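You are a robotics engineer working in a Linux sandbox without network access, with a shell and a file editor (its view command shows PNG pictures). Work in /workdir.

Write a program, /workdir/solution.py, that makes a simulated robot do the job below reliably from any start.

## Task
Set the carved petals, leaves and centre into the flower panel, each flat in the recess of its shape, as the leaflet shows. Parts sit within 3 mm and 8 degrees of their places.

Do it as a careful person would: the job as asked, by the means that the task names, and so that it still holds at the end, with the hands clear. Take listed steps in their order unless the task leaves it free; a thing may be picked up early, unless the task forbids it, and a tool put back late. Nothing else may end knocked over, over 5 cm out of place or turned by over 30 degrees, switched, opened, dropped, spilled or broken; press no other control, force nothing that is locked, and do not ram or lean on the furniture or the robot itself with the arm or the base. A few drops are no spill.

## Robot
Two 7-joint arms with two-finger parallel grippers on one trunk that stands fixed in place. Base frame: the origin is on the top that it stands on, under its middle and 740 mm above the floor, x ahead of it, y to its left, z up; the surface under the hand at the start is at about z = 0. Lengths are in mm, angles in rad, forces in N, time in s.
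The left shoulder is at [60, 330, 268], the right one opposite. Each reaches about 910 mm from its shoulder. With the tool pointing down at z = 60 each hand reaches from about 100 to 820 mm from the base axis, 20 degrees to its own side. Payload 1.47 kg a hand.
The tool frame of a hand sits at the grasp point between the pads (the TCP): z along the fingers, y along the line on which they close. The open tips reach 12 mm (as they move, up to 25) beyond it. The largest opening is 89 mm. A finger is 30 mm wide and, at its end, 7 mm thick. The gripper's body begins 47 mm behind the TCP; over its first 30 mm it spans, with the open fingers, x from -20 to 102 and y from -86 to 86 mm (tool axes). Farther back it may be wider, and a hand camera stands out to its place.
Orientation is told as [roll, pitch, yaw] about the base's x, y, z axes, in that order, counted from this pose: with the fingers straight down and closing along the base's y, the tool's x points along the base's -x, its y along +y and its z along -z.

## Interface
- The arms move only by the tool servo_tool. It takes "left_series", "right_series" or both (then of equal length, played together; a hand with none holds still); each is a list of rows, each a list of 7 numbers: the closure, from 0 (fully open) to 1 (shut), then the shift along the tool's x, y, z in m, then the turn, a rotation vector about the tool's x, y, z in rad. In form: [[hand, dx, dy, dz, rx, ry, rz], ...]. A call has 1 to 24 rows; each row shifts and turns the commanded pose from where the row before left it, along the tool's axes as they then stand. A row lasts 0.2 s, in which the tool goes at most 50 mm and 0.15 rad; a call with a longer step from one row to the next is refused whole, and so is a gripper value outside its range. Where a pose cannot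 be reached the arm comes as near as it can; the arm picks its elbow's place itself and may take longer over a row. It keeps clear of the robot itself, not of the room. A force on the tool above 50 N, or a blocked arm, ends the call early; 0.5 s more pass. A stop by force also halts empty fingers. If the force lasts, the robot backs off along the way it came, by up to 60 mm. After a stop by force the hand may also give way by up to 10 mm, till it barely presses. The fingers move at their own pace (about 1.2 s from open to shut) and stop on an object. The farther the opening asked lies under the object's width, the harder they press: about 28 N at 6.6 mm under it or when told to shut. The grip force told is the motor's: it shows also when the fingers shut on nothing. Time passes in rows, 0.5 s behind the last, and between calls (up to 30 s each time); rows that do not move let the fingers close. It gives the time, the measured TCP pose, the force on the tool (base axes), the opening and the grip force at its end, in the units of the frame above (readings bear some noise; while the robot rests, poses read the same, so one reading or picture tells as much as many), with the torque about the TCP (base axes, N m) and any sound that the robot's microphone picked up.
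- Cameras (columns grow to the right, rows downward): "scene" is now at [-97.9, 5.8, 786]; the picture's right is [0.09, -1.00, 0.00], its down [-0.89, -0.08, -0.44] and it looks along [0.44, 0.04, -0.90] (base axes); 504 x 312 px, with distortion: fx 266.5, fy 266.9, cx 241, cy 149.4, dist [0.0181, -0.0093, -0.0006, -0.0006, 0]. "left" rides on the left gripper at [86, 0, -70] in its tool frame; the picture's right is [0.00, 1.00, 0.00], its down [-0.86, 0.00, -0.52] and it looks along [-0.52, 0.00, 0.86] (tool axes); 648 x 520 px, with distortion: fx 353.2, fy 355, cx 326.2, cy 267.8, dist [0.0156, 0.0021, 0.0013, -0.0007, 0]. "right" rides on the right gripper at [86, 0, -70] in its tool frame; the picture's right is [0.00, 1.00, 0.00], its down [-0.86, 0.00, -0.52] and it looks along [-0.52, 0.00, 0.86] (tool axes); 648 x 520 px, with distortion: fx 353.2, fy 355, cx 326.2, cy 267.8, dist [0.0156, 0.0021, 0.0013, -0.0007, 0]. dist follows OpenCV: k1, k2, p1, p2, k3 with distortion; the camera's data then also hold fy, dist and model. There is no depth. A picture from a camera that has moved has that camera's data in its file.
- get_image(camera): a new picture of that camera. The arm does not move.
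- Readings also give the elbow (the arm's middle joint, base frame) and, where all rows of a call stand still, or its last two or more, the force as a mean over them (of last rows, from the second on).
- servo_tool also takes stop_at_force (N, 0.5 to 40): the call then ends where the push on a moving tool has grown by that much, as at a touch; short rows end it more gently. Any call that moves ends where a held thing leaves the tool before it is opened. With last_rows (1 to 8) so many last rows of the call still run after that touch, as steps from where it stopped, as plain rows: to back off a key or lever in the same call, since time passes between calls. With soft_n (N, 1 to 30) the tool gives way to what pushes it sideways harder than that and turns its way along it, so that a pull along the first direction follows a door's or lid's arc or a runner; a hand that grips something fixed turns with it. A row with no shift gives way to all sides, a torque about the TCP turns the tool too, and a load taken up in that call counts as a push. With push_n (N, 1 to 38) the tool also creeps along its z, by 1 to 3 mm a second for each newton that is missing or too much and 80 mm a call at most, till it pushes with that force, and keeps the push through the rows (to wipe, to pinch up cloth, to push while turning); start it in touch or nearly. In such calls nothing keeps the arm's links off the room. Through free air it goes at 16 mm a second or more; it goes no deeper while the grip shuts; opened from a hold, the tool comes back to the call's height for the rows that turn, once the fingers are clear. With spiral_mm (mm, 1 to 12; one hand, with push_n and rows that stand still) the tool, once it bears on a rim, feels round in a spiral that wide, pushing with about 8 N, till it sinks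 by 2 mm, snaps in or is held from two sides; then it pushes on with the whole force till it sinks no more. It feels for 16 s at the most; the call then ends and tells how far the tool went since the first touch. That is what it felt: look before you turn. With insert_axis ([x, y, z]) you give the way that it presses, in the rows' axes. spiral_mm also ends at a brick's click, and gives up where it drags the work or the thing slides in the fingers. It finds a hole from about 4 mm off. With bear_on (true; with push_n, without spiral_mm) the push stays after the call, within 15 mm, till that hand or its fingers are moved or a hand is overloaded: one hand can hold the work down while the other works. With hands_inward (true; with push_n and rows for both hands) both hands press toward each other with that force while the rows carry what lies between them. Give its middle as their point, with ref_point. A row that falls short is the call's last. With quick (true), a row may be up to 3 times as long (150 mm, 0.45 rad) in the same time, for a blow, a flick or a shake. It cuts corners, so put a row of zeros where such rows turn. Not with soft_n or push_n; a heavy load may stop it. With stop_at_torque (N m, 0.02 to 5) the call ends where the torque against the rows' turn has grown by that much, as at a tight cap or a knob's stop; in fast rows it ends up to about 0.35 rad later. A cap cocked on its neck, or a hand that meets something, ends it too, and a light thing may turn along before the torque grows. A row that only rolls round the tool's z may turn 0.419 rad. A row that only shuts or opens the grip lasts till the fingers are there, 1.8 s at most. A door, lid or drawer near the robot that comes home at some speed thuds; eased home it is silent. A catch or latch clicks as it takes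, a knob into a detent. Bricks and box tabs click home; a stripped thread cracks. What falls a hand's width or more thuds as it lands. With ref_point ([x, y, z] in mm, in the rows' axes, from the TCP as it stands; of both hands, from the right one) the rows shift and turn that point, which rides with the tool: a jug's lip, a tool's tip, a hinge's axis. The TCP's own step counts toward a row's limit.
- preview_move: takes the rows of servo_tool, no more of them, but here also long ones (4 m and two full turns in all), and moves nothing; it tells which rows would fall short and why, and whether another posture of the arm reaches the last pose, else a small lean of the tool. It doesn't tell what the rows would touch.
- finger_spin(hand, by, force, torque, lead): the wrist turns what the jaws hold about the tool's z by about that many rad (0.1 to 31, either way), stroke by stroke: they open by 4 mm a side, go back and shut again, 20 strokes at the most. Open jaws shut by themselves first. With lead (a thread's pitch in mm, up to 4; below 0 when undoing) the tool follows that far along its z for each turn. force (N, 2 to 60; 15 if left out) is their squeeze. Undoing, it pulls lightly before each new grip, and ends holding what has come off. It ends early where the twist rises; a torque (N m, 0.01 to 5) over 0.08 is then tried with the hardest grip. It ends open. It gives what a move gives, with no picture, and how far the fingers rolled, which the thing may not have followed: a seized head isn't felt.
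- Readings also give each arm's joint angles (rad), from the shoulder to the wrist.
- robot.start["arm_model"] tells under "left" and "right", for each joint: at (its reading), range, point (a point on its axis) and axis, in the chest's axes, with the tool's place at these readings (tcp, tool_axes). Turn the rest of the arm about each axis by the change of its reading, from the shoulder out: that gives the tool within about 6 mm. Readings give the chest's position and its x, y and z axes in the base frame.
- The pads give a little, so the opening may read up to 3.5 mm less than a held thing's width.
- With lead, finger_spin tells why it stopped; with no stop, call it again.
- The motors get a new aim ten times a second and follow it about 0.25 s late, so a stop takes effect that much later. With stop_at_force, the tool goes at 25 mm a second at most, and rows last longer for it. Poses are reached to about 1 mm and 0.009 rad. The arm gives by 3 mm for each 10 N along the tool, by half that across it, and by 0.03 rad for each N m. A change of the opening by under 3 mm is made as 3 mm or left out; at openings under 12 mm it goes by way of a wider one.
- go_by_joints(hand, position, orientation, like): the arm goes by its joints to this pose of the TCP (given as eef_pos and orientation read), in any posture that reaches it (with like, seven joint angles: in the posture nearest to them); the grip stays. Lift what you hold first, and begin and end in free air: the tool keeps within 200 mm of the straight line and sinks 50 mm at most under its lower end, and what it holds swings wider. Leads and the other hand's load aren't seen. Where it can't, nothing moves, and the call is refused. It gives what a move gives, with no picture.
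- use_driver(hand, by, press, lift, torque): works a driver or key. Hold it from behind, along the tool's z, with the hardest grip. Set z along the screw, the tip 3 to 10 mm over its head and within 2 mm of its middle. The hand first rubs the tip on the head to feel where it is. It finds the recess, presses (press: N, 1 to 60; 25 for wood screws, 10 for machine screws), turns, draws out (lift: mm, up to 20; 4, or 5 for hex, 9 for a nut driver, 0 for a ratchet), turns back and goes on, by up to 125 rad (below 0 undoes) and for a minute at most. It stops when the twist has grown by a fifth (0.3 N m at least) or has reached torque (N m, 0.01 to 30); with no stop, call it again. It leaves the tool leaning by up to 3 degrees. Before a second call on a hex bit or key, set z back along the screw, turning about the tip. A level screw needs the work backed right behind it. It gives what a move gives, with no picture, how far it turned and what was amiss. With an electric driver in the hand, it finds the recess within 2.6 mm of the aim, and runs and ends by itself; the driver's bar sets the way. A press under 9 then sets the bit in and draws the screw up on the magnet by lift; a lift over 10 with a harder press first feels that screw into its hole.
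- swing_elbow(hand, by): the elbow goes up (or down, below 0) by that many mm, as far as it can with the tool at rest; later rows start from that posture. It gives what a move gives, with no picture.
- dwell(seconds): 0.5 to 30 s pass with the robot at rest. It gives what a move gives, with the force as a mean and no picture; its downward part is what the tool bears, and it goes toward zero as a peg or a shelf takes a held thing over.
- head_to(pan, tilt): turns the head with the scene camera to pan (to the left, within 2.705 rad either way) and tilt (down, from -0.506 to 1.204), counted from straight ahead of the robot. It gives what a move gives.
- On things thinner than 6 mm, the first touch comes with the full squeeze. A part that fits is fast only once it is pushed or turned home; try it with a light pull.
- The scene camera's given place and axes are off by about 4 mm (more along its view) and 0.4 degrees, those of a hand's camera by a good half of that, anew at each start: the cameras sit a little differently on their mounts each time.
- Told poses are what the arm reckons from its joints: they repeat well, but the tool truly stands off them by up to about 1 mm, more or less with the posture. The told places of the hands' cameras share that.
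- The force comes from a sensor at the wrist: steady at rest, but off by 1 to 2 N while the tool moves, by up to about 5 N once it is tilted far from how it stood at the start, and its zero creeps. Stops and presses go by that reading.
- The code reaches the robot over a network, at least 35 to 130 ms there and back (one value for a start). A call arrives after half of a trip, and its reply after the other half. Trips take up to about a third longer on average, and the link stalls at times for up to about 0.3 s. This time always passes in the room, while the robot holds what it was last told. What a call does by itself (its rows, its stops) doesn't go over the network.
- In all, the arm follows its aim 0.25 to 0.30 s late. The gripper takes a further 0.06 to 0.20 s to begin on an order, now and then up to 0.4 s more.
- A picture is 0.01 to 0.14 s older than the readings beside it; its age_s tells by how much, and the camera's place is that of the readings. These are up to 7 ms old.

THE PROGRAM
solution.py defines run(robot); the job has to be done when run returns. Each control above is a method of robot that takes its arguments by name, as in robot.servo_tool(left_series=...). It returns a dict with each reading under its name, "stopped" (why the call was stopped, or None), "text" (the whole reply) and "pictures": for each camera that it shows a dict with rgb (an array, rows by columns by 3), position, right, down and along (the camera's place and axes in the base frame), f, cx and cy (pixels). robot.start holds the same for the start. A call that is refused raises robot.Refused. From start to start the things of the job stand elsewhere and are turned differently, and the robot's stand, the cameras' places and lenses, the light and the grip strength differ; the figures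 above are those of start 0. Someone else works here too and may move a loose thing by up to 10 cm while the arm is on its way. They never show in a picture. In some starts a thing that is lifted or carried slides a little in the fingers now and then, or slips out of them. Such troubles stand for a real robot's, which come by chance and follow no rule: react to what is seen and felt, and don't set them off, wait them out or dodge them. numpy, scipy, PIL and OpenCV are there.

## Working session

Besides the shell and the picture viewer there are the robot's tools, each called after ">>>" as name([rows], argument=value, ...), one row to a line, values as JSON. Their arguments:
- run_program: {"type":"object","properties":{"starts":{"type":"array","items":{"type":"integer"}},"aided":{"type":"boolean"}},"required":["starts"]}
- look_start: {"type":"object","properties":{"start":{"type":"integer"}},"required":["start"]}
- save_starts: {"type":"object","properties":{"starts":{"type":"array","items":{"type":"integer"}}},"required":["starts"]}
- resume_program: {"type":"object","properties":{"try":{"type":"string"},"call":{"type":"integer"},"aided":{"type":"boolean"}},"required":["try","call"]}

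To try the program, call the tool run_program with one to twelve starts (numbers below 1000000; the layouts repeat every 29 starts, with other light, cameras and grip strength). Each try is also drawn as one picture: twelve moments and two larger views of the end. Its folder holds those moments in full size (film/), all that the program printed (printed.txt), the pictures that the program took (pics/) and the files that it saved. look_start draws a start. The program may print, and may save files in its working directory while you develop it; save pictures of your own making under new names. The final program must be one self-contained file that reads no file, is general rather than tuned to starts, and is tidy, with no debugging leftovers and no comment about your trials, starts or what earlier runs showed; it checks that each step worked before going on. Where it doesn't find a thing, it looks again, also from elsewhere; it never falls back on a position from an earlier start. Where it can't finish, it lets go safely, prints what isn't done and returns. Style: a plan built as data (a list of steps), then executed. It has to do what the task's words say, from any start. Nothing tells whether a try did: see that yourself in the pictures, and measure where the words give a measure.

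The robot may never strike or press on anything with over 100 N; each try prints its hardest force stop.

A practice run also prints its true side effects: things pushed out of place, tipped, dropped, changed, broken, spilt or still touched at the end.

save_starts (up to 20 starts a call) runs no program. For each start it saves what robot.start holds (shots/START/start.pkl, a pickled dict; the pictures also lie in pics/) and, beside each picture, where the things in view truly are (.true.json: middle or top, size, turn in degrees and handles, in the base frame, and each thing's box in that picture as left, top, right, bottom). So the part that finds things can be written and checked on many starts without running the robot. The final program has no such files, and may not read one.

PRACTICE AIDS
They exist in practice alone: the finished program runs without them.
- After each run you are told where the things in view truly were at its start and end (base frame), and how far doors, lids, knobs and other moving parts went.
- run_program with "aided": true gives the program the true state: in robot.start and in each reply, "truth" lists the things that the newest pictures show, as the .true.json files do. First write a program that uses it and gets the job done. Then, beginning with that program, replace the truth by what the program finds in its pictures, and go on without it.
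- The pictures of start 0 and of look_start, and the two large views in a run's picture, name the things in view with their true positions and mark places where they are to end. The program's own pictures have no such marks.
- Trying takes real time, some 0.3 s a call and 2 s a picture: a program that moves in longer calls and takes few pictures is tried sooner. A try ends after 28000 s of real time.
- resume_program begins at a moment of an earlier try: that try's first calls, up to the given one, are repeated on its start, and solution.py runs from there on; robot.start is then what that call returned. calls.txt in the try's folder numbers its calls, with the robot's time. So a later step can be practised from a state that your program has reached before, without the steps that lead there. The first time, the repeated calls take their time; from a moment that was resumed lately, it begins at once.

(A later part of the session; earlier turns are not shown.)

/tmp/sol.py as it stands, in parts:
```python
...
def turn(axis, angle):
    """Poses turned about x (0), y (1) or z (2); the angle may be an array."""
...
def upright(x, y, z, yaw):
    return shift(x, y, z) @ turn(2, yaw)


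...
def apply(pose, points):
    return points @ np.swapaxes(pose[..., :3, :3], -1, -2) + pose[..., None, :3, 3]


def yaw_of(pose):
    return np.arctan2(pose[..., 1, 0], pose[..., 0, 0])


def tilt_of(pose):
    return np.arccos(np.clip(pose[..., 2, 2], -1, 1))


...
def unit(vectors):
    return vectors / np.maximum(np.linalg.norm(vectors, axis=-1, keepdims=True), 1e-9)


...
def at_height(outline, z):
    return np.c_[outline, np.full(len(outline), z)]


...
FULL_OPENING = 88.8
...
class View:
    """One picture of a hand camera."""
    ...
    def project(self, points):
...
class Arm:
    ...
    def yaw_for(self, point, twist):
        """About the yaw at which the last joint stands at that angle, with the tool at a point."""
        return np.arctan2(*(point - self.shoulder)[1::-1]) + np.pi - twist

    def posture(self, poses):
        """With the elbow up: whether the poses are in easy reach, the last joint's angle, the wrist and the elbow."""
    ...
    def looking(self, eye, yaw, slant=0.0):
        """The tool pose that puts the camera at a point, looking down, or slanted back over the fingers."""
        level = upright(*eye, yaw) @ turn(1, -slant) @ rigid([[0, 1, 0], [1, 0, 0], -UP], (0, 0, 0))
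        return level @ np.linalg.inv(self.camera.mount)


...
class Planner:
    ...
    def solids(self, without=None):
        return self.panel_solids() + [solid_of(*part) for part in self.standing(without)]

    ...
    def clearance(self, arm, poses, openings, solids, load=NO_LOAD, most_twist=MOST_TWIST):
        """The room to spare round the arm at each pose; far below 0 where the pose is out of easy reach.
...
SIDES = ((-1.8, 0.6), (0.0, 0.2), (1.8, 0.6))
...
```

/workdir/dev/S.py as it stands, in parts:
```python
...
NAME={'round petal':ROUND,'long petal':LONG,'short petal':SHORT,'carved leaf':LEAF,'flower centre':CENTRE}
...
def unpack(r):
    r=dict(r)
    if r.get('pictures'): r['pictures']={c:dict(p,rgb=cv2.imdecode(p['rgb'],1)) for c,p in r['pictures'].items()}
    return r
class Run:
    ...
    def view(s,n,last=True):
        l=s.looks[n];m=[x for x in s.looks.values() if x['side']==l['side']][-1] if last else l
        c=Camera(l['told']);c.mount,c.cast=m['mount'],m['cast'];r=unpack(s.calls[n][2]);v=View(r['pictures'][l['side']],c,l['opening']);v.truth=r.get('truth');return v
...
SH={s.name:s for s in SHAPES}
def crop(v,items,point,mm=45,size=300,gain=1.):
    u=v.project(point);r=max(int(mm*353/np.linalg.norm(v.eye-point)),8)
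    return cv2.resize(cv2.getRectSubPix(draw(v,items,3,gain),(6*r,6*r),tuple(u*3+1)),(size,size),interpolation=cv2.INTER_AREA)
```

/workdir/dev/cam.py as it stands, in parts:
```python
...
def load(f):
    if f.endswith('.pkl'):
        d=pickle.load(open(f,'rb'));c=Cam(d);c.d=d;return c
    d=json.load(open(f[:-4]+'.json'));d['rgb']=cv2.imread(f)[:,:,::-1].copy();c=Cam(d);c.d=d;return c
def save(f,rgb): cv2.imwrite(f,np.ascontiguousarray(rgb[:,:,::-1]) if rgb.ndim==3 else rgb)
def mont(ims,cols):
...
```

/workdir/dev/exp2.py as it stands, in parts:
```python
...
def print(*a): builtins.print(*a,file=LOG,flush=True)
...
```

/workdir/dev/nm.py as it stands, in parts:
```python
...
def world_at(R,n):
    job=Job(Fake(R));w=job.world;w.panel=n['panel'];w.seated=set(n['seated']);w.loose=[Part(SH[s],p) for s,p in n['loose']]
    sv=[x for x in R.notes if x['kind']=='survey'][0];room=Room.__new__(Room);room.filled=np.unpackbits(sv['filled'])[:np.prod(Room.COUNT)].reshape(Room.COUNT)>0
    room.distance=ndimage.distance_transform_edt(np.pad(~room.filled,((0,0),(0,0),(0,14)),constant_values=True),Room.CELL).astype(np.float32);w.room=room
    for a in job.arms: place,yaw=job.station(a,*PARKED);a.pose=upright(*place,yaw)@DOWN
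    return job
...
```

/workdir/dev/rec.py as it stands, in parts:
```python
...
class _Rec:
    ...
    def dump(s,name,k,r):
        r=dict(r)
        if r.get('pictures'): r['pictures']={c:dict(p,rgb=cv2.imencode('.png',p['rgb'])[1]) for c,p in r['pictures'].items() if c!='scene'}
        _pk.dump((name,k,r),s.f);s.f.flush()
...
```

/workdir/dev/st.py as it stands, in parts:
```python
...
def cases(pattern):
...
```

```bash
cd /workdir/dev; cat S.py rec.py sm.py sd.sh nm.py; ls ../runs | tail -12
```

```text
import sys,pickle,glob,time;sys.path.insert(0,'/workdir/dev')
import build
import os
open(f'/tmp/sol{os.getpid()}.tmp','w').write(build.source());os.replace(f'/tmp/sol{os.getpid()}.tmp','/tmp/sol.py');sys.dont_write_bytecode=True;sys.path.insert(0,'/tmp')
from sol import *
import sol
from cam import save,mont
np.set_printoptions(precision=2,suppress=True,linewidth=200)
def tool_of(r,h):
    T=shift(*r[h+'_eef_pos']);T[:3,:3]=Rotation.from_euler('xyz',r[h+'_orientation']).as_matrix()@np.diag([-1.,1,-1]);return T
def old_views(files,cams=None):
    cams=cams if cams is not None else {};V=[]
    for f in files:
        d=pickle.load(open(f,'rb'));r=d['reading']
        h=min(('left','right'),key=lambda h:np.linalg.norm(np.array(r[h+'_eef_pos'])-d['position']))
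        if h not in cams:
            a=.545;cams[h]=Camera(rigid([[0,1,0],[-np.cos(a),0,-np.sin(a)],[-np.sin(a),0,np.cos(a)]],[86,0,-70]))
        v=View(d,cams[h],r[h+'_gripper_width']);v.d=d;v.h=h;V.append(v)
    return V
def survey(s):
    import data
    V=old_views([f'{data.sdir(s)}/p{i:03d}.pkl' for i in range(1,9)])
    for h in('left','right'): measure_cast([v for v in V if v.h==h])
    return V
def draw(v,items,scale=1,gain=1.):
    im=cv2.resize(np.clip(v.rgb*gain,0,255).astype(np.uint8),None,fx=scale,fy=scale,interpolation=cv2.INTER_CUBIC)
    for shape,pose,*col in items:
        u=(v.project(apply(pose,shape.points))+.5)*scale-.5
        cv2.polylines(im,[cv2.convexHull((u*16).astype(np.int32))],True,col[0] if col else (0,255,255),1,cv2.LINE_AA,4)
    return im
NAME={'round petal':ROUND,'long petal':LONG,'short petal':SHORT,'carved leaf':LEAF,'flower centre':CENTRE}
def stream(f):
    out=[]
    with open(f,'rb') as h:
        while True:
            try: out.append(pickle.load(h))
            except (EOFError,pickle.UnpicklingError): return out
def rdir(x): return sorted(glob.glob(f'/workdir/runs/{x}'))[-1]
def calls_of(d): return stream(d+'/calls.pkl')
def unpack(r):
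    r=dict(r)
    if r.get('pictures'): r['pictures']={c:dict(p,rgb=cv2.imdecode(p['rgb'],1)) for c,p in r['pictures'].items()}
    return r
class Run:
    def __init__(s,x):
        s.dir=rdir(x);s.calls=calls_of(s.dir);s.notes=stream(s.dir+'/notes.pkl');s.looks={n['n']:n for n in s.notes if n['kind']=='look'}
    def view(s,n,last=True):
        l=s.looks[n];m=[x for x in s.looks.values() if x['side']==l['side']][-1] if last else l
        c=Camera(l['told']);c.mount,c.cast=m['mount'],m['cast'];r=unpack(s.calls[n][2]);v=View(r['pictures'][l['side']],c,l['opening']);v.truth=r.get('truth');return v
class Replay:
    Refused=KeyError
    def __init__(s,d): s.calls=calls_of(d);s.start=unpack(s.calls[0][2]);s.n=0
    def __getattr__(s,name):
        def f(**k):
            s.n+=1
            if s.n>=len(s.calls): raise StopIteration
            assert s.calls[s.n][0]==name,(s.n,name,s.calls[s.n][0]);return unpack(s.calls[s.n][2])
        return f
SH={s.name:s for s in SHAPES}
def crop(v,items,point,mm=45,size=300,gain=1.):
    u=v.project(point);r=max(int(mm*353/np.linalg.norm(v.eye-point)),8)
    return cv2.resize(cv2.getRectSubPix(draw(v,items,3,gain),(6*r,6*r),tuple(u*3+1)),(size,size),interpolation=cv2.INTER_AREA)


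# ======== dev recorder
import pickle as _pk, time as _t, traceback as _tb, os as _os
np.set_printoptions(precision=2,suppress=True,linewidth=220)
_LOG=[None];_CALLS=[]
def _log(*a): print(*a,file=_LOG[0],flush=True)
def _p(T): return '(%.1f %.1f %.1f y%.1f t%.1f)'%(*T[:3,3],np.degrees(yaw_of(T)),np.degrees(tilt_of(T)))
def _d(d): return '[%.1f %.1f %.1f | %.1f %.1f %.1f]'%(*d[:3],*np.degrees(d[3:]))
class _Rec:
    def __init__(s,robot): s.r=robot;s.Refused=robot.Refused;s.start=robot.start;s.n=0;s.truth=None;s.f=open('calls.pkl','wb');s.dump('start',{},robot.start)
    def dump(s,name,k,r):
        r=dict(r)
        if r.get('pictures'): r['pictures']={c:dict(p,rgb=cv2.imencode('.png',p['rgb'])[1]) for c,p in r['pictures'].items() if c!='scene'}
        _pk.dump((name,k,r),s.f);s.f.flush()
    def __getattr__(s,name):
        def f(**k):
            s.n+=1
            try: r=getattr(s.r,name)(**k)
            except Exception as e: _log('  #%d REFUSED'%s.n,name,e);raise
            s.dump(name,k,r)
            if name=='get_image': s.truth=r.get('truth')
            elif name=='preview_move':
                if 'short' in r['text']: _log('  #%d PREVIEW'%s.n,r['text'][:230].replace('\n',' '))
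            else:
                extra=[l for l in r['text'].split('\n') if ':' not in l[:28] and 'joints allow' not in l and not l.startswith('stopped')]
                st=r['stopped'] or ''
                if 'as much as was asked' in st or 'it sank' in st: st=''
                if st or extra: _log('  #%d t%.0f'%(s.n,r['clock']),st[:200],extra)
            return r
        return f
def _wrap(cls,name,after):
    f=getattr(cls,name);st=isinstance(cls.__dict__[name],staticmethod)
    def g(*a,**k):
        t=_t.time()
        try: r=f(*a,**k)
        except Trouble as e: _log('  #%d TROUBLE in'%_R[0].n,name,e);raise
        after(r,_t.time()-t,*a,**k);return r
    g.__name__=name;setattr(cls,name,staticmethod(g) if st else g)
_R=[None];_NM={'round petal':'round petal','long petal':'long petal','short petal':'short petal','leaf':'carved leaf','centre':'flower centre'}
def _tr(shape,pose):
    L=[t for t in _R[0].truth or [] if t['name']==_NM[shape.name]]
    if not L: return ''
    c=apply(pose,shape.middle)[0];t=min(L,key=lambda t:np.linalg.norm(c-t['centre']))
    return 'truth-est %s yaw %.1f tilt %s'%((t['centre']-c).round(1),np.degrees(wrap(np.radians(t['yaw'])-yaw_of(pose))),t['tilt'])
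#HOOKS
_run=run
def run(robot):
    _LOG[0]=open('log.txt','w');_R[0]=_Rec(robot)
    try: _run(_R[0])
    except Exception: _log(_tb.format_exc()[-900:]);print('CRASH',_tb.format_exc()[-200:])
# anomalies of runs: python sm.py 019 [lines]
import sys,glob,re
for d in sorted(glob.glob(f'/workdir/runs/{sys.argv[1]}*')):
    L=open(d+'/log.txt').read().split('\n');out=[];last=None
    for l in L:
        if 'MOVE' in l: last=l
        t=re.search(r'tilt (\d+)',l);e=re.search(r'truth-est \[([^\]]*)\]',l);a=re.search(r' a(0\.\d+)',l)
        big=e and max(abs(float(x)) for x in e.group(1).split())>2.8 and 'leaf' not in (last or '') and 'centre' not in (last or '')
        if re.search('TROUBLE in (?!set_part|carry_out)|SEARCH|NOT IN|NO MOVE|Error|heard|STRAY|DROP|UNSEAT|REFUSED|h nan',l) or (t and int(t.group(1))>3) or big or ('survey' in l and '[8, 4, 4, 2, 1] 18' not in l) or (a and float(a.group(1))<.7):
            if last and last is not l: out.append(last[:last.find(' twist')])
            last=None;out.append(l[:170])
    T=re.findall(r' t(\d+) ',' '.join(L))
    print('==',d[14:],'in',sum(l.startswith('   press') for l in L),'spirals',sum('SPIRAL' in l for l in L),'previews',sum('PREVIEW' in l for l in L),'moves',sum(' MOVE' in l for l in L),'t',T[-1] if T else '')
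    if out: print('\n'.join(out[:int(sys.argv[2]) if len(sys.argv)>2 else 14]))
python sm.py $1 400 | grep -v "dropped on purpose\|SEARCH done\|in attempt\|DROP\|MOVE.*-> [0-9]" | sed -E 's/truth-est//; s/ petal//; s/\[[ 0-9.-]*\] \(/(/; s/\.[0-9]([ )])/\1/g; s/ +/ /g; s/\[[^]]*\] yaw [^ ]* //' | cut -c1-${3:-120} | head -${2:-100}
# replan from a recorded state: python nm.py run kind index
from S import *
class Fake:
    def __init__(s,R): s.start=unpack(R.calls[0][2])
def world_at(R,n):
    job=Job(Fake(R));w=job.world;w.panel=n['panel'];w.seated=set(n['seated']);w.loose=[Part(SH[s],p) for s,p in n['loose']]
    sv=[x for x in R.notes if x['kind']=='survey'][0];room=Room.__new__(Room);room.filled=np.unpackbits(sv['filled'])[:np.prod(Room.COUNT)].reshape(Room.COUNT)>0
    room.distance=ndimage.distance_transform_edt(np.pad(~room.filled,((0,0),(0,0),(0,14)),constant_values=True),Room.CELL).astype(np.float32);w.room=room
    for a in job.arms: place,yaw=job.station(a,*PARKED);a.pose=upright(*place,yaw)@DOWN
    return job
def P(T): return '(%.0f %.0f %.0f y%.0f t%.0f)'%(*T[:3,3],np.degrees(yaw_of(T)),np.degrees(tilt_of(T)))
def first(job,shape):
    w=job.world
    for i,m in enumerate(w.moves(shape)):
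        g=m.part.pose@m.grip;c=job.carry_route(m,backed(g,LIFT),np.linalg.inv(m.grip),m.target)
        if c and w.route(m.arm,m.arm.pose,backed(g,HOVER),m.opening,w.solids()): return i,m
    return None,None
def tell(m): return '%s %s -> %s %s w%.1f o%.0f lean %s/%.0f'%(m.arm.side,P(m.part.pose),m.recess,P(m.target),m.width,m.opening,np.degrees(split_turn(m.part.pose@m.grip)[1][:2]).round(),np.degrees(split_turn(m.target@m.grip)[1][1]))
if __name__=='__main__':
  for run in sys.argv[1:]:
    R=Run(run);n=[n for n in R.notes if n['kind']=='nomove'][0];job=world_at(R,n);t=time.time();i,m=first(job,SH[n['shape']])
    print(run,i,m and tell(m),'%.1fs'%(time.time()-t))
019_start7
019_start8
019_start9
020_start1
021_start4
021_start5
021_start7
022_start10
022_start11
023_start10
023_start12
023_start13
```

```bash
cd /workdir/dev; export OMP_NUM_THREADS=1 OPENBLAS_NUM_THREADS=1; cat > b11.py <<'E'
from st import *
ims=[]
for pat in ['022*','023*']:
  for i,(run,n,sh,C,t) in enumerate(cases(pat)):
    c=apply(n['pose'],sh.middle)[0]
    print(run,i,sh.name,c.round(0),'tilt %.0f q %.2f'%(np.degrees(tilt_of(n['pose'])),n['q']),t and t['tilt'],len(C))
E
python b11.py
```

```text
022_start10 0 round petal [ 234. -223.   10.] tilt 89 q 0.84 90 3
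022_start10 1 round petal [ 312. -410.   10.] tilt 0 q 0.85 0 3
022_start10 2 round petal [331. -60.  26.] tilt 76 q 0.80 77 3
022_start10 3 round petal [417. -90.  11.] tilt 1 q 0.92 0 3
022_start11 4 round petal [431. -99.  14.] tilt 132 q 0.71 90 2
022_start11 5 round petal [102. -61.  11.] tilt 94 q 0.93 90 2
022_start11 6 round petal [112. -40.  10.] tilt 178 q 0.90 180 3
022_start11 7 round petal [114. -53.  13.] tilt 91 q 0.96 90 2
022_start11 8 round petal [121. -37.  11.] tilt 1 q 0.94 0 3
022_start11 9 round petal [ 317. -249.   26.] tilt 17 q 0.87 17 3
022_start11 10 round petal [109. -50.  11.] tilt 1 q 0.93 0 2
022_start11 11 round petal [ 412. -102.   10.] tilt 179 q 0.95 180 3
022_start11 12 round petal [114. -59.  11.] tilt 92 q 0.97 90 2
022_start11 13 round petal [116. -39.  10.] tilt 1 q 0.90 0 3
022_start11 14 round petal [381. -34.  11.] tilt 1 q 0.82 0 3
022_start11 15 round petal [381. -34.  11.] tilt 2 q 0.84 0 3
022_start11 16 round petal [ 256. -650.   15.] tilt 23 q 0.39 None 3
022_start11 17 round petal [354. 170.   5.] tilt 84 q 0.37 None 3
023_start10 0 round petal [ 267. -242.   10.] tilt 178 q 0.82 180 3
023_start10 1 round petal [ 359. -269.    9.] tilt 179 q 0.86 180 3
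023_start10 2 round petal [ 481. -350.   10.] tilt 89 q 0.91 90 3
023_start10 3 round petal [ 551. -384.   11.] tilt 1 q 0.96 0 3
023_start10 4 round petal [319. -39.  27.] tilt 38 q 0.70 146 3
023_start10 5 round petal [ 419. -253.    9.] tilt 178 q 0.84 180 3
023_start10 6 round petal [ 364. -308.   10.] tilt 89 q 0.84 90 3
023_start10 7 round petal [ 419. -262.   10.] tilt 1 q 0.93 0 3
023_start12 8 round petal [294.  24.  28.] tilt 89 q 0.81 90 3
023_start12 9 round petal [163.   2.  11.] tilt 1 q 0.86 0 3
023_start12 10 round petal [ 63. -53.  13.] tilt 90 q 0.77 90 2
023_start12 11 round petal [133. -19.  11.] tilt 89 q 0.86 90 3
023_start12 12 round petal [ 479. -399.   11.] tilt 0 q 0.97 0 3
023_start12 13 round petal [ 257. -287.   12.] tilt 2 q 0.79 180 3
023_start12 14 round petal [295. -95.  29.] tilt 2 q 0.87 0 3
023_start12 15 round petal [134. -16.  10.] tilt 1 q 0.83 0 3
023_start12 16 long petal [419. 249.   9.] tilt 3 q 0.92 0 3
023_start12 17 long petal [368. 225.  15.] tilt 90 q 0.92 90 3
023_start12 18 long petal [365. 226.  15.] tilt 91 q 0.97 90 3
023_start12 19 long petal [ 372. -297.    8.] tilt 1 q 0.97 0 3
023_start12 20 short petal [138.  30.   8.] tilt 2 q 0.85 0 3
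023_start12 21 short petal [203. 125.   8.] tilt 1 q 0.93 0 3
023_start12 22 leaf [347. 159.  35.] tilt 91 q 0.82 90 3
023_start12 23 leaf [464. 252.   8.] tilt 1 q 0.93 0 3
023_start12 24 centre [365. -83.  35.] tilt 10 q 0.56 None 3
023_start12 25 centre [469. 253.  17.] tilt 90 q 0.89 None 3
023_start12 26 centre [468. 261.  15.] tilt 180 q 0.92 None 3
023_start12 27 centre [464. 254.  16.] tilt 91 q 0.89 None 3
023_start12 28 centre [466. 256.  16.] tilt 2 q 0.92 None 3
023_start13 29 round petal [325. -48.  23.] tilt 88 q 0.80 90 3
023_start13 30 round petal [476. -73.  11.] tilt 91 q 0.94 90 3
023_start13 31 round petal [361. 204.  10.] tilt 90 q 0.94 90 3
023_start13 32 round petal [144. -62.  10.] tilt 1 q 0.95 0 3
023_start13 33 round petal [293. -38.  25.] tilt 133 q 0.81 131 3
023_start13 34 round petal [ 479. -438.   12.] tilt 89 q 0.93 90 3
023_start13 35 round petal [398. 400.  10.] tilt 89 q 0.96 90 3
023_start13 36 round petal [145. -62.  11.] tilt 1 q 0.98 0 3
023_start13 37 round petal [ 297. -317.   10.] tilt 1 q 0.79 0 3
023_start13 38 round petal [ 378. -145.   29.] tilt 5 q 0.76 0 3
023_start13 39 round petal [136. -61.  11.] tilt 1 q 0.97 0 3
023_start13 40 round petal [ 278. -160.   29.] tilt 92 q 0.80 90 3
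023_start13 41 round petal [142. -67.  11.] tilt 1 q 0.96 0 3
023_start13 42 round petal [ 432. -154.   11.] tilt 2 q 0.85 0 3
023_start13 43 round petal [327. -46.  26.] tilt 119 q 0.82 0 3
```

```bash
cd /workdir/dev; export OMP_NUM_THREADS=1 OPENBLAS_NUM_THREADS=1; cat > b11.py <<'E'
from st import *
ims=[];i=0
for pat in ['022*','023*']:
  for k,(run,n,sh,C,t) in enumerate(cases(pat)):
    if (pat,k) in [('023*',13),('023*',0),('023*',37),('023*',14),('022*',11),('023*',12)]:
      c=apply(n['pose'],sh.middle)[0]
      for cl in C: ims.append(crop(cl.view,[],c,26,200,1.4))
save('o.png',mont(ims,6))
E
python b11.py
```

```text
(no output)
```

View /workdir/dev/o.png

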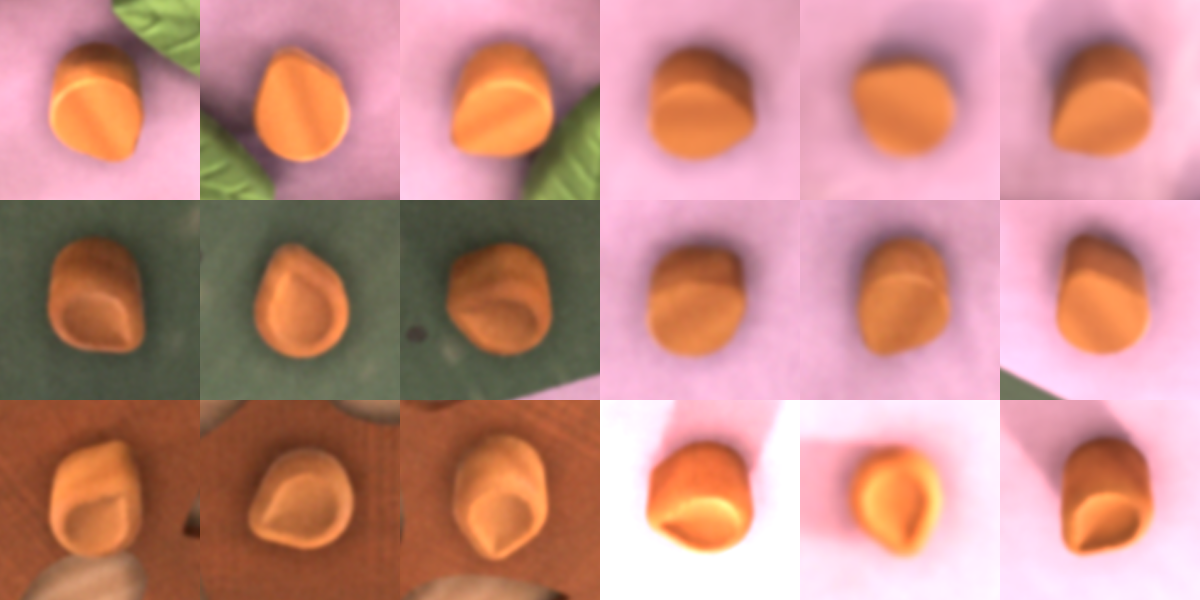

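```bash
cd /workdir/dev; export OMP_NUM_THREADS=1 OPENBLAS_NUM_THREADS=1; ls ../runs | tr '\n' ' '; cat > b11.py <<'E'
from st import *
D=[]
for d in sorted(glob.glob('/workdir/runs/0[12]*')):
    if d.split('/')[-1]<'018' or not os.path.exists(d+'/notes.pkl'): continue
    try: R=Run(d.split('/')[-1])
    except Exception as e: continue
    for n in R.notes:
        if n['kind']=='grasp' and tilt_of(n['pose'])<.01 and n['pose'][2,3]<.1:
            k=max(k for k in R.looks if k<=n['n']);v=R.view(k);sh=SH[n['shape']];c=apply(n['pose'],sh.middle)[0]
            if np.linalg.norm(v.eye-c)>260: continue
            T=[t for t in v.truth or [] if NAME.get(t['name']) is sh and np.linalg.norm(t['centre']-c)<10]
            D.append(('confirm',d[14:],sh.name,n['pose'],T[0]['tilt'] if T else None,R.calls[k][2]['pictures'],v.camera,v.opening))
pickle.dump(D,open('/tmp/conf.pkl','wb'));print(len(D),Counter((x[2],x[4]) for x in D))
E
python b11.py
```

```text
000_replay 002_start1 004_start0 005_start0 006_start0 007_start0 007_start1 007_start2 007_start3 008_start10 008_start11 008_start12 008_start13 008_start14 008_start15 008_start4 008_start5 008_start6 008_start7 008_start8 008_start9 009_start16 009_start17 009_start18 009_start19 009_start20 009_start21 009_start22 009_start23 009_start24 009_start25 009_start26 009_start27 010_start28 011_start0 012_start0 013_start0 013_start1 013_start3 014_start1 015_start1 016_start1 017_start1 018_start0 018_start1 018_start2 018_start3 019_start4 019_start5 019_start6 019_start7 019_start8 019_start9 020_start1 021_start4 021_start5 021_start7 022_start10 022_start11 023_start10 023_start12 023_start13 247 Counter({('round petal', 0): 142, ('long petal', 0): 42, ('short petal', 0): 38, ('leaf', None): 13, ('centre', None): 8, ('leaf',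 0): 3, ('round petal', 180): 1})
```

```bash
cd /workdir/dev; export OMP_NUM_THREADS=1 OPENBLAS_NUM_THREADS=1; tail -30 ../runs/023_start10/log.txt | cut -c1-200; cat > b12.py <<'E'
from nm import *
R=Run('023_start10');n=[n for n in R.notes if n['kind']=='clues'][-1];job=world_at(R,n);w=job.world
point=np.array([281.,-426,10])
for arm in job.arms[1:]:
  for twist,slant in SIDES:
    out=[]
    for farther, aside in product((0, 60, 120), (0, 0.4, -0.4, 0.8, -0.8)):
            yaw = arm.yaw_for(point, twist + aside)
            back = turn(2, yaw)[:3, :3] @ [-np.sin(slant), 0, np.cos(slant)]
            pose = arm.looking(point + (170 + farther) * back, yaw, slant)
            e,t,wr,el=arm.posture(pose[None])
            out.append('%d/%.0f/%.1f'%(w.clearance(arm, pose[None], FULL_OPENING, w.solids())[0],np.linalg.norm(wr-arm.shoulder),t[0]))
    print(twist,out)
E
python b12.py
```

```text
   STRAY 3 [ 420. -252.   10.] (419.9 -253.2 19.6 y-151.1 t177.5) q 0.84 truth-est [0.5 0.1 0.7] yaw -0.9 true 180
   SEARCH done [ 420. -255.   18.] (15s)
#473 t826 MOVE left round petal (419.9 -253.2 19.6 y-151.1 t177.5) -> (351.4 -309.8 12.6 y99.8 t77.8) w23.4 o41 lean [  0. -35.]/65 twist 1.12 j3 0.52 (6s)
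   STRAY 3 [ 364. -308.   10.] (354.3 -303.0 9.8 y64.3 t89.2) q 0.84 truth-est [ 0.5 -0.4  0.1] yaw -0.3 true 90
   SEARCH done [ 360. -315.   18.] (15s)
#507 t891 MOVE right round petal (354.3 -303.0 9.8 y64.3 t89.2) -> (418.0 -259.1 5.2 y-153.1 t26.5) w27.6 o46 lean [0. 0.]/65 twist 0.18 j3 0.41 (3s)
   STRAY 3 [ 420. -260.   10.] (418.6 -261.9 0.1 y-140.9 t1.0) q 0.93 truth-est [ 0.2 -0.  -0.4] yaw -0.1 true 0
   SEARCH done [ 420. -255.   18.] (13s)
#539 t948 MOVE right round petal (418.8 -262.0 0.0 y-140.9 t0.0) -> 1 w26.5 o44 lean [0. 0.]/0 twist 0.99 j3 0.52 (3s)
   seen a1.00 truth-est [ 0.3  0.2 -0.3] yaw 0.2 tilt 0
   hold a1.00 [-0.6 -1.0 0.0 | 0.0 -0.0 -1.0] w 26.5 truth-est [ 1.   1.  -0.6] yaw 1.1 tilt 0
   in t969 [0.6 0.3 1.0 | -0.1 -0.3 0.0] 
   press round petal h -0.2 truth-est [-0.7 -0.7 -0.5] yaw 0.6 tilt 0
#560 t982 MOVE right round petal (184.6 -372.2 0.0 y-1.8 t0.0) -> (420.0 -255.0 0.0 y-46.8 t0.0) w23.0 o41 lean [  0. -28.]/-28 twist -0.18 j3 -0.02 (4s)
   seen a1.00 truth-est [ 0.3  0.1 -0.3] yaw 2.1 tilt 0
#572 t1001 MOVE right round petal (420.0 -255.0 0.0 y-46.8 t0.0) -> 0 w26.5 o44 lean [-0. -0.]/0 twist -0.56 j3 0.03 (1s)
   seen a1.00 truth-est [ 0.8  0.  -0.3] yaw -1.1 tilt 0
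   hold a1.00 [0.7 -0.6 0.0 | 0.0 0.0 -1.4] w 26.5 truth-est [-0.3  0.9  0.3] yaw 0.4 tilt 1
   in t1017 [0.9 -0.2 -0.2 | 0.1 0.1 -0.3] 
   press round petal h -0.2 truth-est [-0.7  0.4 -0.5] yaw 0.6 tilt 0
   NO MOVE round petal (0s) []
  #660 TROUBLE in search no round petal is to be seen within reach
  #660 TROUBLE in attempt no round petal is to be seen within reach
   NO MOVE round petal (0s) []
  #729 TROUBLE in search no round petal is to be seen within reach
  #729 TROUBLE in attempt no round petal is to be seen within reach
   NO MOVE round petal (0s) []
  #804 TROUBLE in search no round petal is to be seen within reach
  #804 TROUBLE in attempt no round petal is to be seen within reach
  #804 TROUBLE in set_part no round petal is to be seen within reach
-1.8 ['-6/173/-1.7', '-9/181/-1.3', '-6/165/-2.1', '-17/189/-0.9', '-8/159/-2.5', '33/195/-1.5', '25/214/-1.2', '19/177/-2.0', '6/230/-0.8', '8/163/-2.4', '46/230/-1.4', '49/255/-1.1', '46/205/-1.8', '54/278/-0.7', '21/186/-2.3']
0.0 ['-99/66/-0.0', '-99/87/0.6', '-99/86/-0.6', '-99/120/1.4', '-99/119/-1.4', '-99/110/0.0', '-99/122/0.6', '-99/122/-0.6', '-8/151/1.3', '-36/150/-1.3', '-99/164/0.0', '0/173/0.6', '-23/173/-0.6', '-10/195/1.2', '-31/194/-1.2']
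1.8 ['-30/174/1.7', '-29/166/2.1', '-32/183/1.3', '-22/160/2.5', '-32/190/0.9', '-57/196/1.5', '-43/178/2.0', '-51/215/1.2', '-25/164/2.4', '-50/231/0.8', '-33/231/1.4', '-33/206/1.8', '-34/256/1.1', '-15/187/2.3', '-22/278/0.7']
```

```bash
cd /workdir/dev; export OMP_NUM_THREADS=1 OPENBLAS_NUM_THREADS=1; cat > b13.py <<'E'
from st import *
def relief(view,shape,pose,most=.7):
    flat=np.concatenate([shape.outline*s for s in np.linspace(.1,most,8)])
    px=view.project(apply(pose,at_height(flat,shape.height)))
    g=np.log(cv2.remap(view.rgb[...,1],px[None,:,0].astype(np.float32),px[None,:,1].astype(np.float32),cv2.INTER_LINEAR)[0])
    A=at_height(flat,1);r=g-A@np.linalg.lstsq(A,g,rcond=None)[0]
    return r.std()
if __name__=='__main__':
  D=pickle.load(open('/tmp/conf.pkl','rb'));out={}
  for _,run,name,pose,tilt,pics,cam,op in D:
    p=list(unpack(dict(pictures=pics))['pictures'].values())[0];v=View(p,cam,op);sh=SH[name]
    sl=np.degrees(np.arccos(unit(v.eye-pose[:3,3])[2]))
    out.setdefault((name,tilt==180),[]).append((relief(v,sh,pose),sl,run))
  for k,L in out.items():
    L.sort();print(k,len(L),['%.3f/%.0f'%x[:2] for x in L[:8]],'med %.3f'%L[len(L)//2][0])
  for pat in ['022*','023*']:
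    for k,(run,n,sh,C,t) in enumerate(cases(pat)):
      tl=np.degrees(tilt_of(n['pose']))
      if (tl<8 or tl>172) and n['q']>.5:
        c=apply(n['pose'],sh.middle)[0];P=upright(c[0],c[1],c[2]-sh.height/2,yaw_of(n['pose']))
        print(sh.name[:5],t['tilt'] if t else round(tl),['%.3f'%relief(cl.view,sh,P) for cl in C],end=' | ')
E
python b13.py
```

```text
('round petal', False) 142 ['0.027/11', '0.031/24', '0.031/30', '0.033/25', '0.036/28', '0.038/26', '0.038/25', '0.038/29'] med 0.062
('long petal', False) 42 ['0.063/26', '0.070/58', '0.070/25', '0.071/25', '0.074/25', '0.075/54', '0.075/25', '0.075/26'] med 0.098
('short petal', False) 38 ['0.054/26', '0.054/45', '0.056/50', '0.060/27', '0.068/51', '0.071/27', '0.074/27', '0.076/28'] med 0.101
('leaf', False) 16 ['0.067/28', '0.076/28', '0.083/29', '0.087/28', '0.091/27', '0.095/29', '0.096/25', '0.104/25'] med 0.106
('centre', False) 8 ['0.058/25', '0.075/26', '0.077/26', '0.078/25', '0.095/25', '0.099/26', '0.108/25', '0.127/25'] med 0.095
('round petal', True) 1 ['0.041/30'] med 0.041
round 0 ['0.047', '0.052', '0.057'] | round 0 ['0.047', '0.049', '0.043'] | round 180 ['0.027', '0.025', '0.021'] | round 0 ['0.048', '0.046', '0.056'] | round 0 ['0.071', '0.100'] | round 180 ['0.052', '0.054', '0.050'] | round 0 ['0.057', '0.064', '0.077'] | round 0 ['0.087', '0.079', '0.070'] | round 0 ['0.089', '0.073', '0.075'] | round 180 ['0.031', '0.025', '0.023'] | round 180 ['0.031', '0.024', '0.024'] | round 0 ['0.065', '0.049', '0.052'] | round 180 ['0.031', '0.027', '0.025'] | round 0 ['0.038', '0.035', '0.041'] | round 0 ['0.045', '0.034', '0.034'] | round 0 ['0.073', '0.058', '0.057'] | round 180 ['0.029', '0.043', '0.050'] | round 0 ['0.063', '0.074', '0.072'] | round 0 ['0.048', '0.043', '0.053'] | long  0 ['0.099',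 '0.108', '0.082'] | long  0 ['0.074', '0.099', '0.095'] | short 0 ['0.125', '0.123', '0.138'] | short 0 ['0.064', '0.087', '0.096'] | leaf 0 ['0.123', '0.110', '0.070'] | centr 180 ['0.016', '0.016', '0.015'] | centr 2 ['0.128', '0.076', '0.071'] | round 0 ['0.054', '0.041', '0.044'] | round 0 ['0.069', '0.050', '0.053'] | round 0 ['0.125', '0.120', '0.120'] | round 0 ['0.058', '0.049', '0.043'] | round 0 ['0.057', '0.039', '0.043'] | round 0 ['0.056', '0.049', '0.047'] | round 0 ['0.058', '0.059', '0.055'] | 
```

```bash
cd /workdir/dev; export OMP_NUM_THREADS=1 OPENBLAS_NUM_THREADS=1; python - <<'E'
s=open('b13.py').read()
i=s.index('def relief');j=s.index("if __name__")
s=s[:i]+'''def relief(view,shape,pose,most=float(sys.argv[1]) if len(sys.argv)>1 else .7):
    flat=np.concatenate([shape.outline*s for s in np.linspace(.1,most,8)])
    px=view.project(apply(pose,at_height(flat,shape.height)))
    g=np.log(cv2.remap(view.rgb[...,1],px[None,:,0].astype(np.float32),px[None,:,1].astype(np.float32),cv2.INTER_LINEAR)[0])
    A=np.c_[flat[:,0],np.vander(flat[:,1]/10,7)];r=g-A@np.linalg.lstsq(A,g,rcond=None)[0]
    return r.std()
'''+s[j:]
open('b13.py','w').write(s)
E
python b13.py .7 | sed "s/'//g; s/0\.0/./g"; echo;  python b13.py .6 | sed "s/'//g; s/0\.0/./g"
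```

```text
(round petal, False) 142 [.24/11, .29/24, .30/26, .30/30, .30/11, .31/25, .32/29, .33/36] med .48
(long petal, False) 42 [.42/54, .49/36, .53/26, .53/58, .55/27, .59/26, .61/29, .62/28] med .72
(short petal, False) 38 [.43/50, .45/27, .46/26, .47/45, .47/26, .51/27, .55/27, .57/39] med .74
(leaf, False) 16 [.44/28, .51/28, .57/29, .59/25, .67/27, .67/28, .68/25, .72/26] med .75
(centre, False) 8 [.51/25, .69/26, .71/26, .77/25, .94/25, .96/26, 0.106/25, 0.126/25] med .94
(round petal, True) 1 [.13/30] med .13
round 0 [.38, .38, .44] | round 0 [.43, .45, .35] | round 180 [.11, .14, .13] | round 0 [.43, .39, .49] | round 0 [.50, .65] | round 180 [.11, .11, .09] | round 0 [.46, .50, .70] | round 0 [.80, .76, .68] | round 0 [.83, .70, .73] | round 180 [.04, .05, .05] | round 180 [.05, .05, .05] | round 0 [.56, .40, .39] | round 180 [.10, .08, .08] | round 0 [.33, .31, .33] | round 0 [.32, .23, .27] | round 0 [.49, .43, .37] | round 180 [.14, .14, .22] | round 0 [.46, .57, .57] | round 0 [.38, .30, .29] | long  0 [.87, .94, .72] | long  0 [.58, .82, .75] | short 0 [.48, .55, .51] | short 0 [.60, .77, .77] | leaf 0 [0.107, .96, .63] | centr 180 [.12, .10, .11] | centr 2 [0.124, .72, .58] | round 0 [.47, .29, .37] | round 0 [.61, .34, .35] | round 0 [.88, .75, .81] | round 0 [.50, .42, .36] | round 0 [.47, .38, .39] | round 0 [.55, .42, .42] | round 0 [.44, .44, .44] | 
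(round petal, False) 142 [.15/29, .16/29, .17/29, .18/25, .19/28, .19/25, .19/11, .19/29] med .31
(long petal, False) 42 [.39/54, .46/36, .47/58, .47/27, .50/26, .56/28, .56/26, .57/25] med .67
(short petal, False) 38 [.39/26, .40/50, .41/27, .45/45, .46/26, .49/27, .50/27, .53/39] med .69
(leaf, False) 16 [.43/28, .50/28, .54/29, .58/25, .64/28, .66/27, .66/25, .70/26] med .72
(centre, False) 8 [.50/25, .67/26, .70/26, .77/25, .95/25, .97/26, 0.107/25, 0.125/25] med .95
(round petal, True) 1 [.10/30] med .10
round 0 [.26, .27, .27] | round 0 [.25, .25, .16] | round 180 [.10, .14, .11] | round 0 [.31, .27, .28] | round 0 [.34, .41] | round 180 [.08, .08, .07] | round 0 [.26, .29, .37] | round 0 [.44, .35, .28] | round 0 [.42, .30, .32] | round 180 [.03, .04, .04] | round 180 [.05, .05, .05] | round 0 [.28, .24, .20] | round 180 [.08, .07, .06] | round 0 [.20, .23, .20] | round 0 [.20, .16, .21] | round 0 [.38, .35, .25] | round 180 [.12, .13, .11] | round 0 [.25, .32, .36] | round 0 [.19, .20, .25] | long  0 [.83, .90, .67] | long  0 [.53, .78, .72] | short 0 [.44, .51, .45] | short 0 [.57, .70, .70] | leaf 0 [0.104, .93, .61] | centr 180 [.08, .08, .09] | centr 2 [0.125, .70, .57] | round 0 [.22, .19, .24] | round 0 [.28, .15, .19] | round 0 [.55, .50, .59] | round 0 [.38, .29, .26] | round 0 [.30, .29, .25] | round 0 [.25, .33, .21] | round 0 [.37, .35, .35] | 
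```

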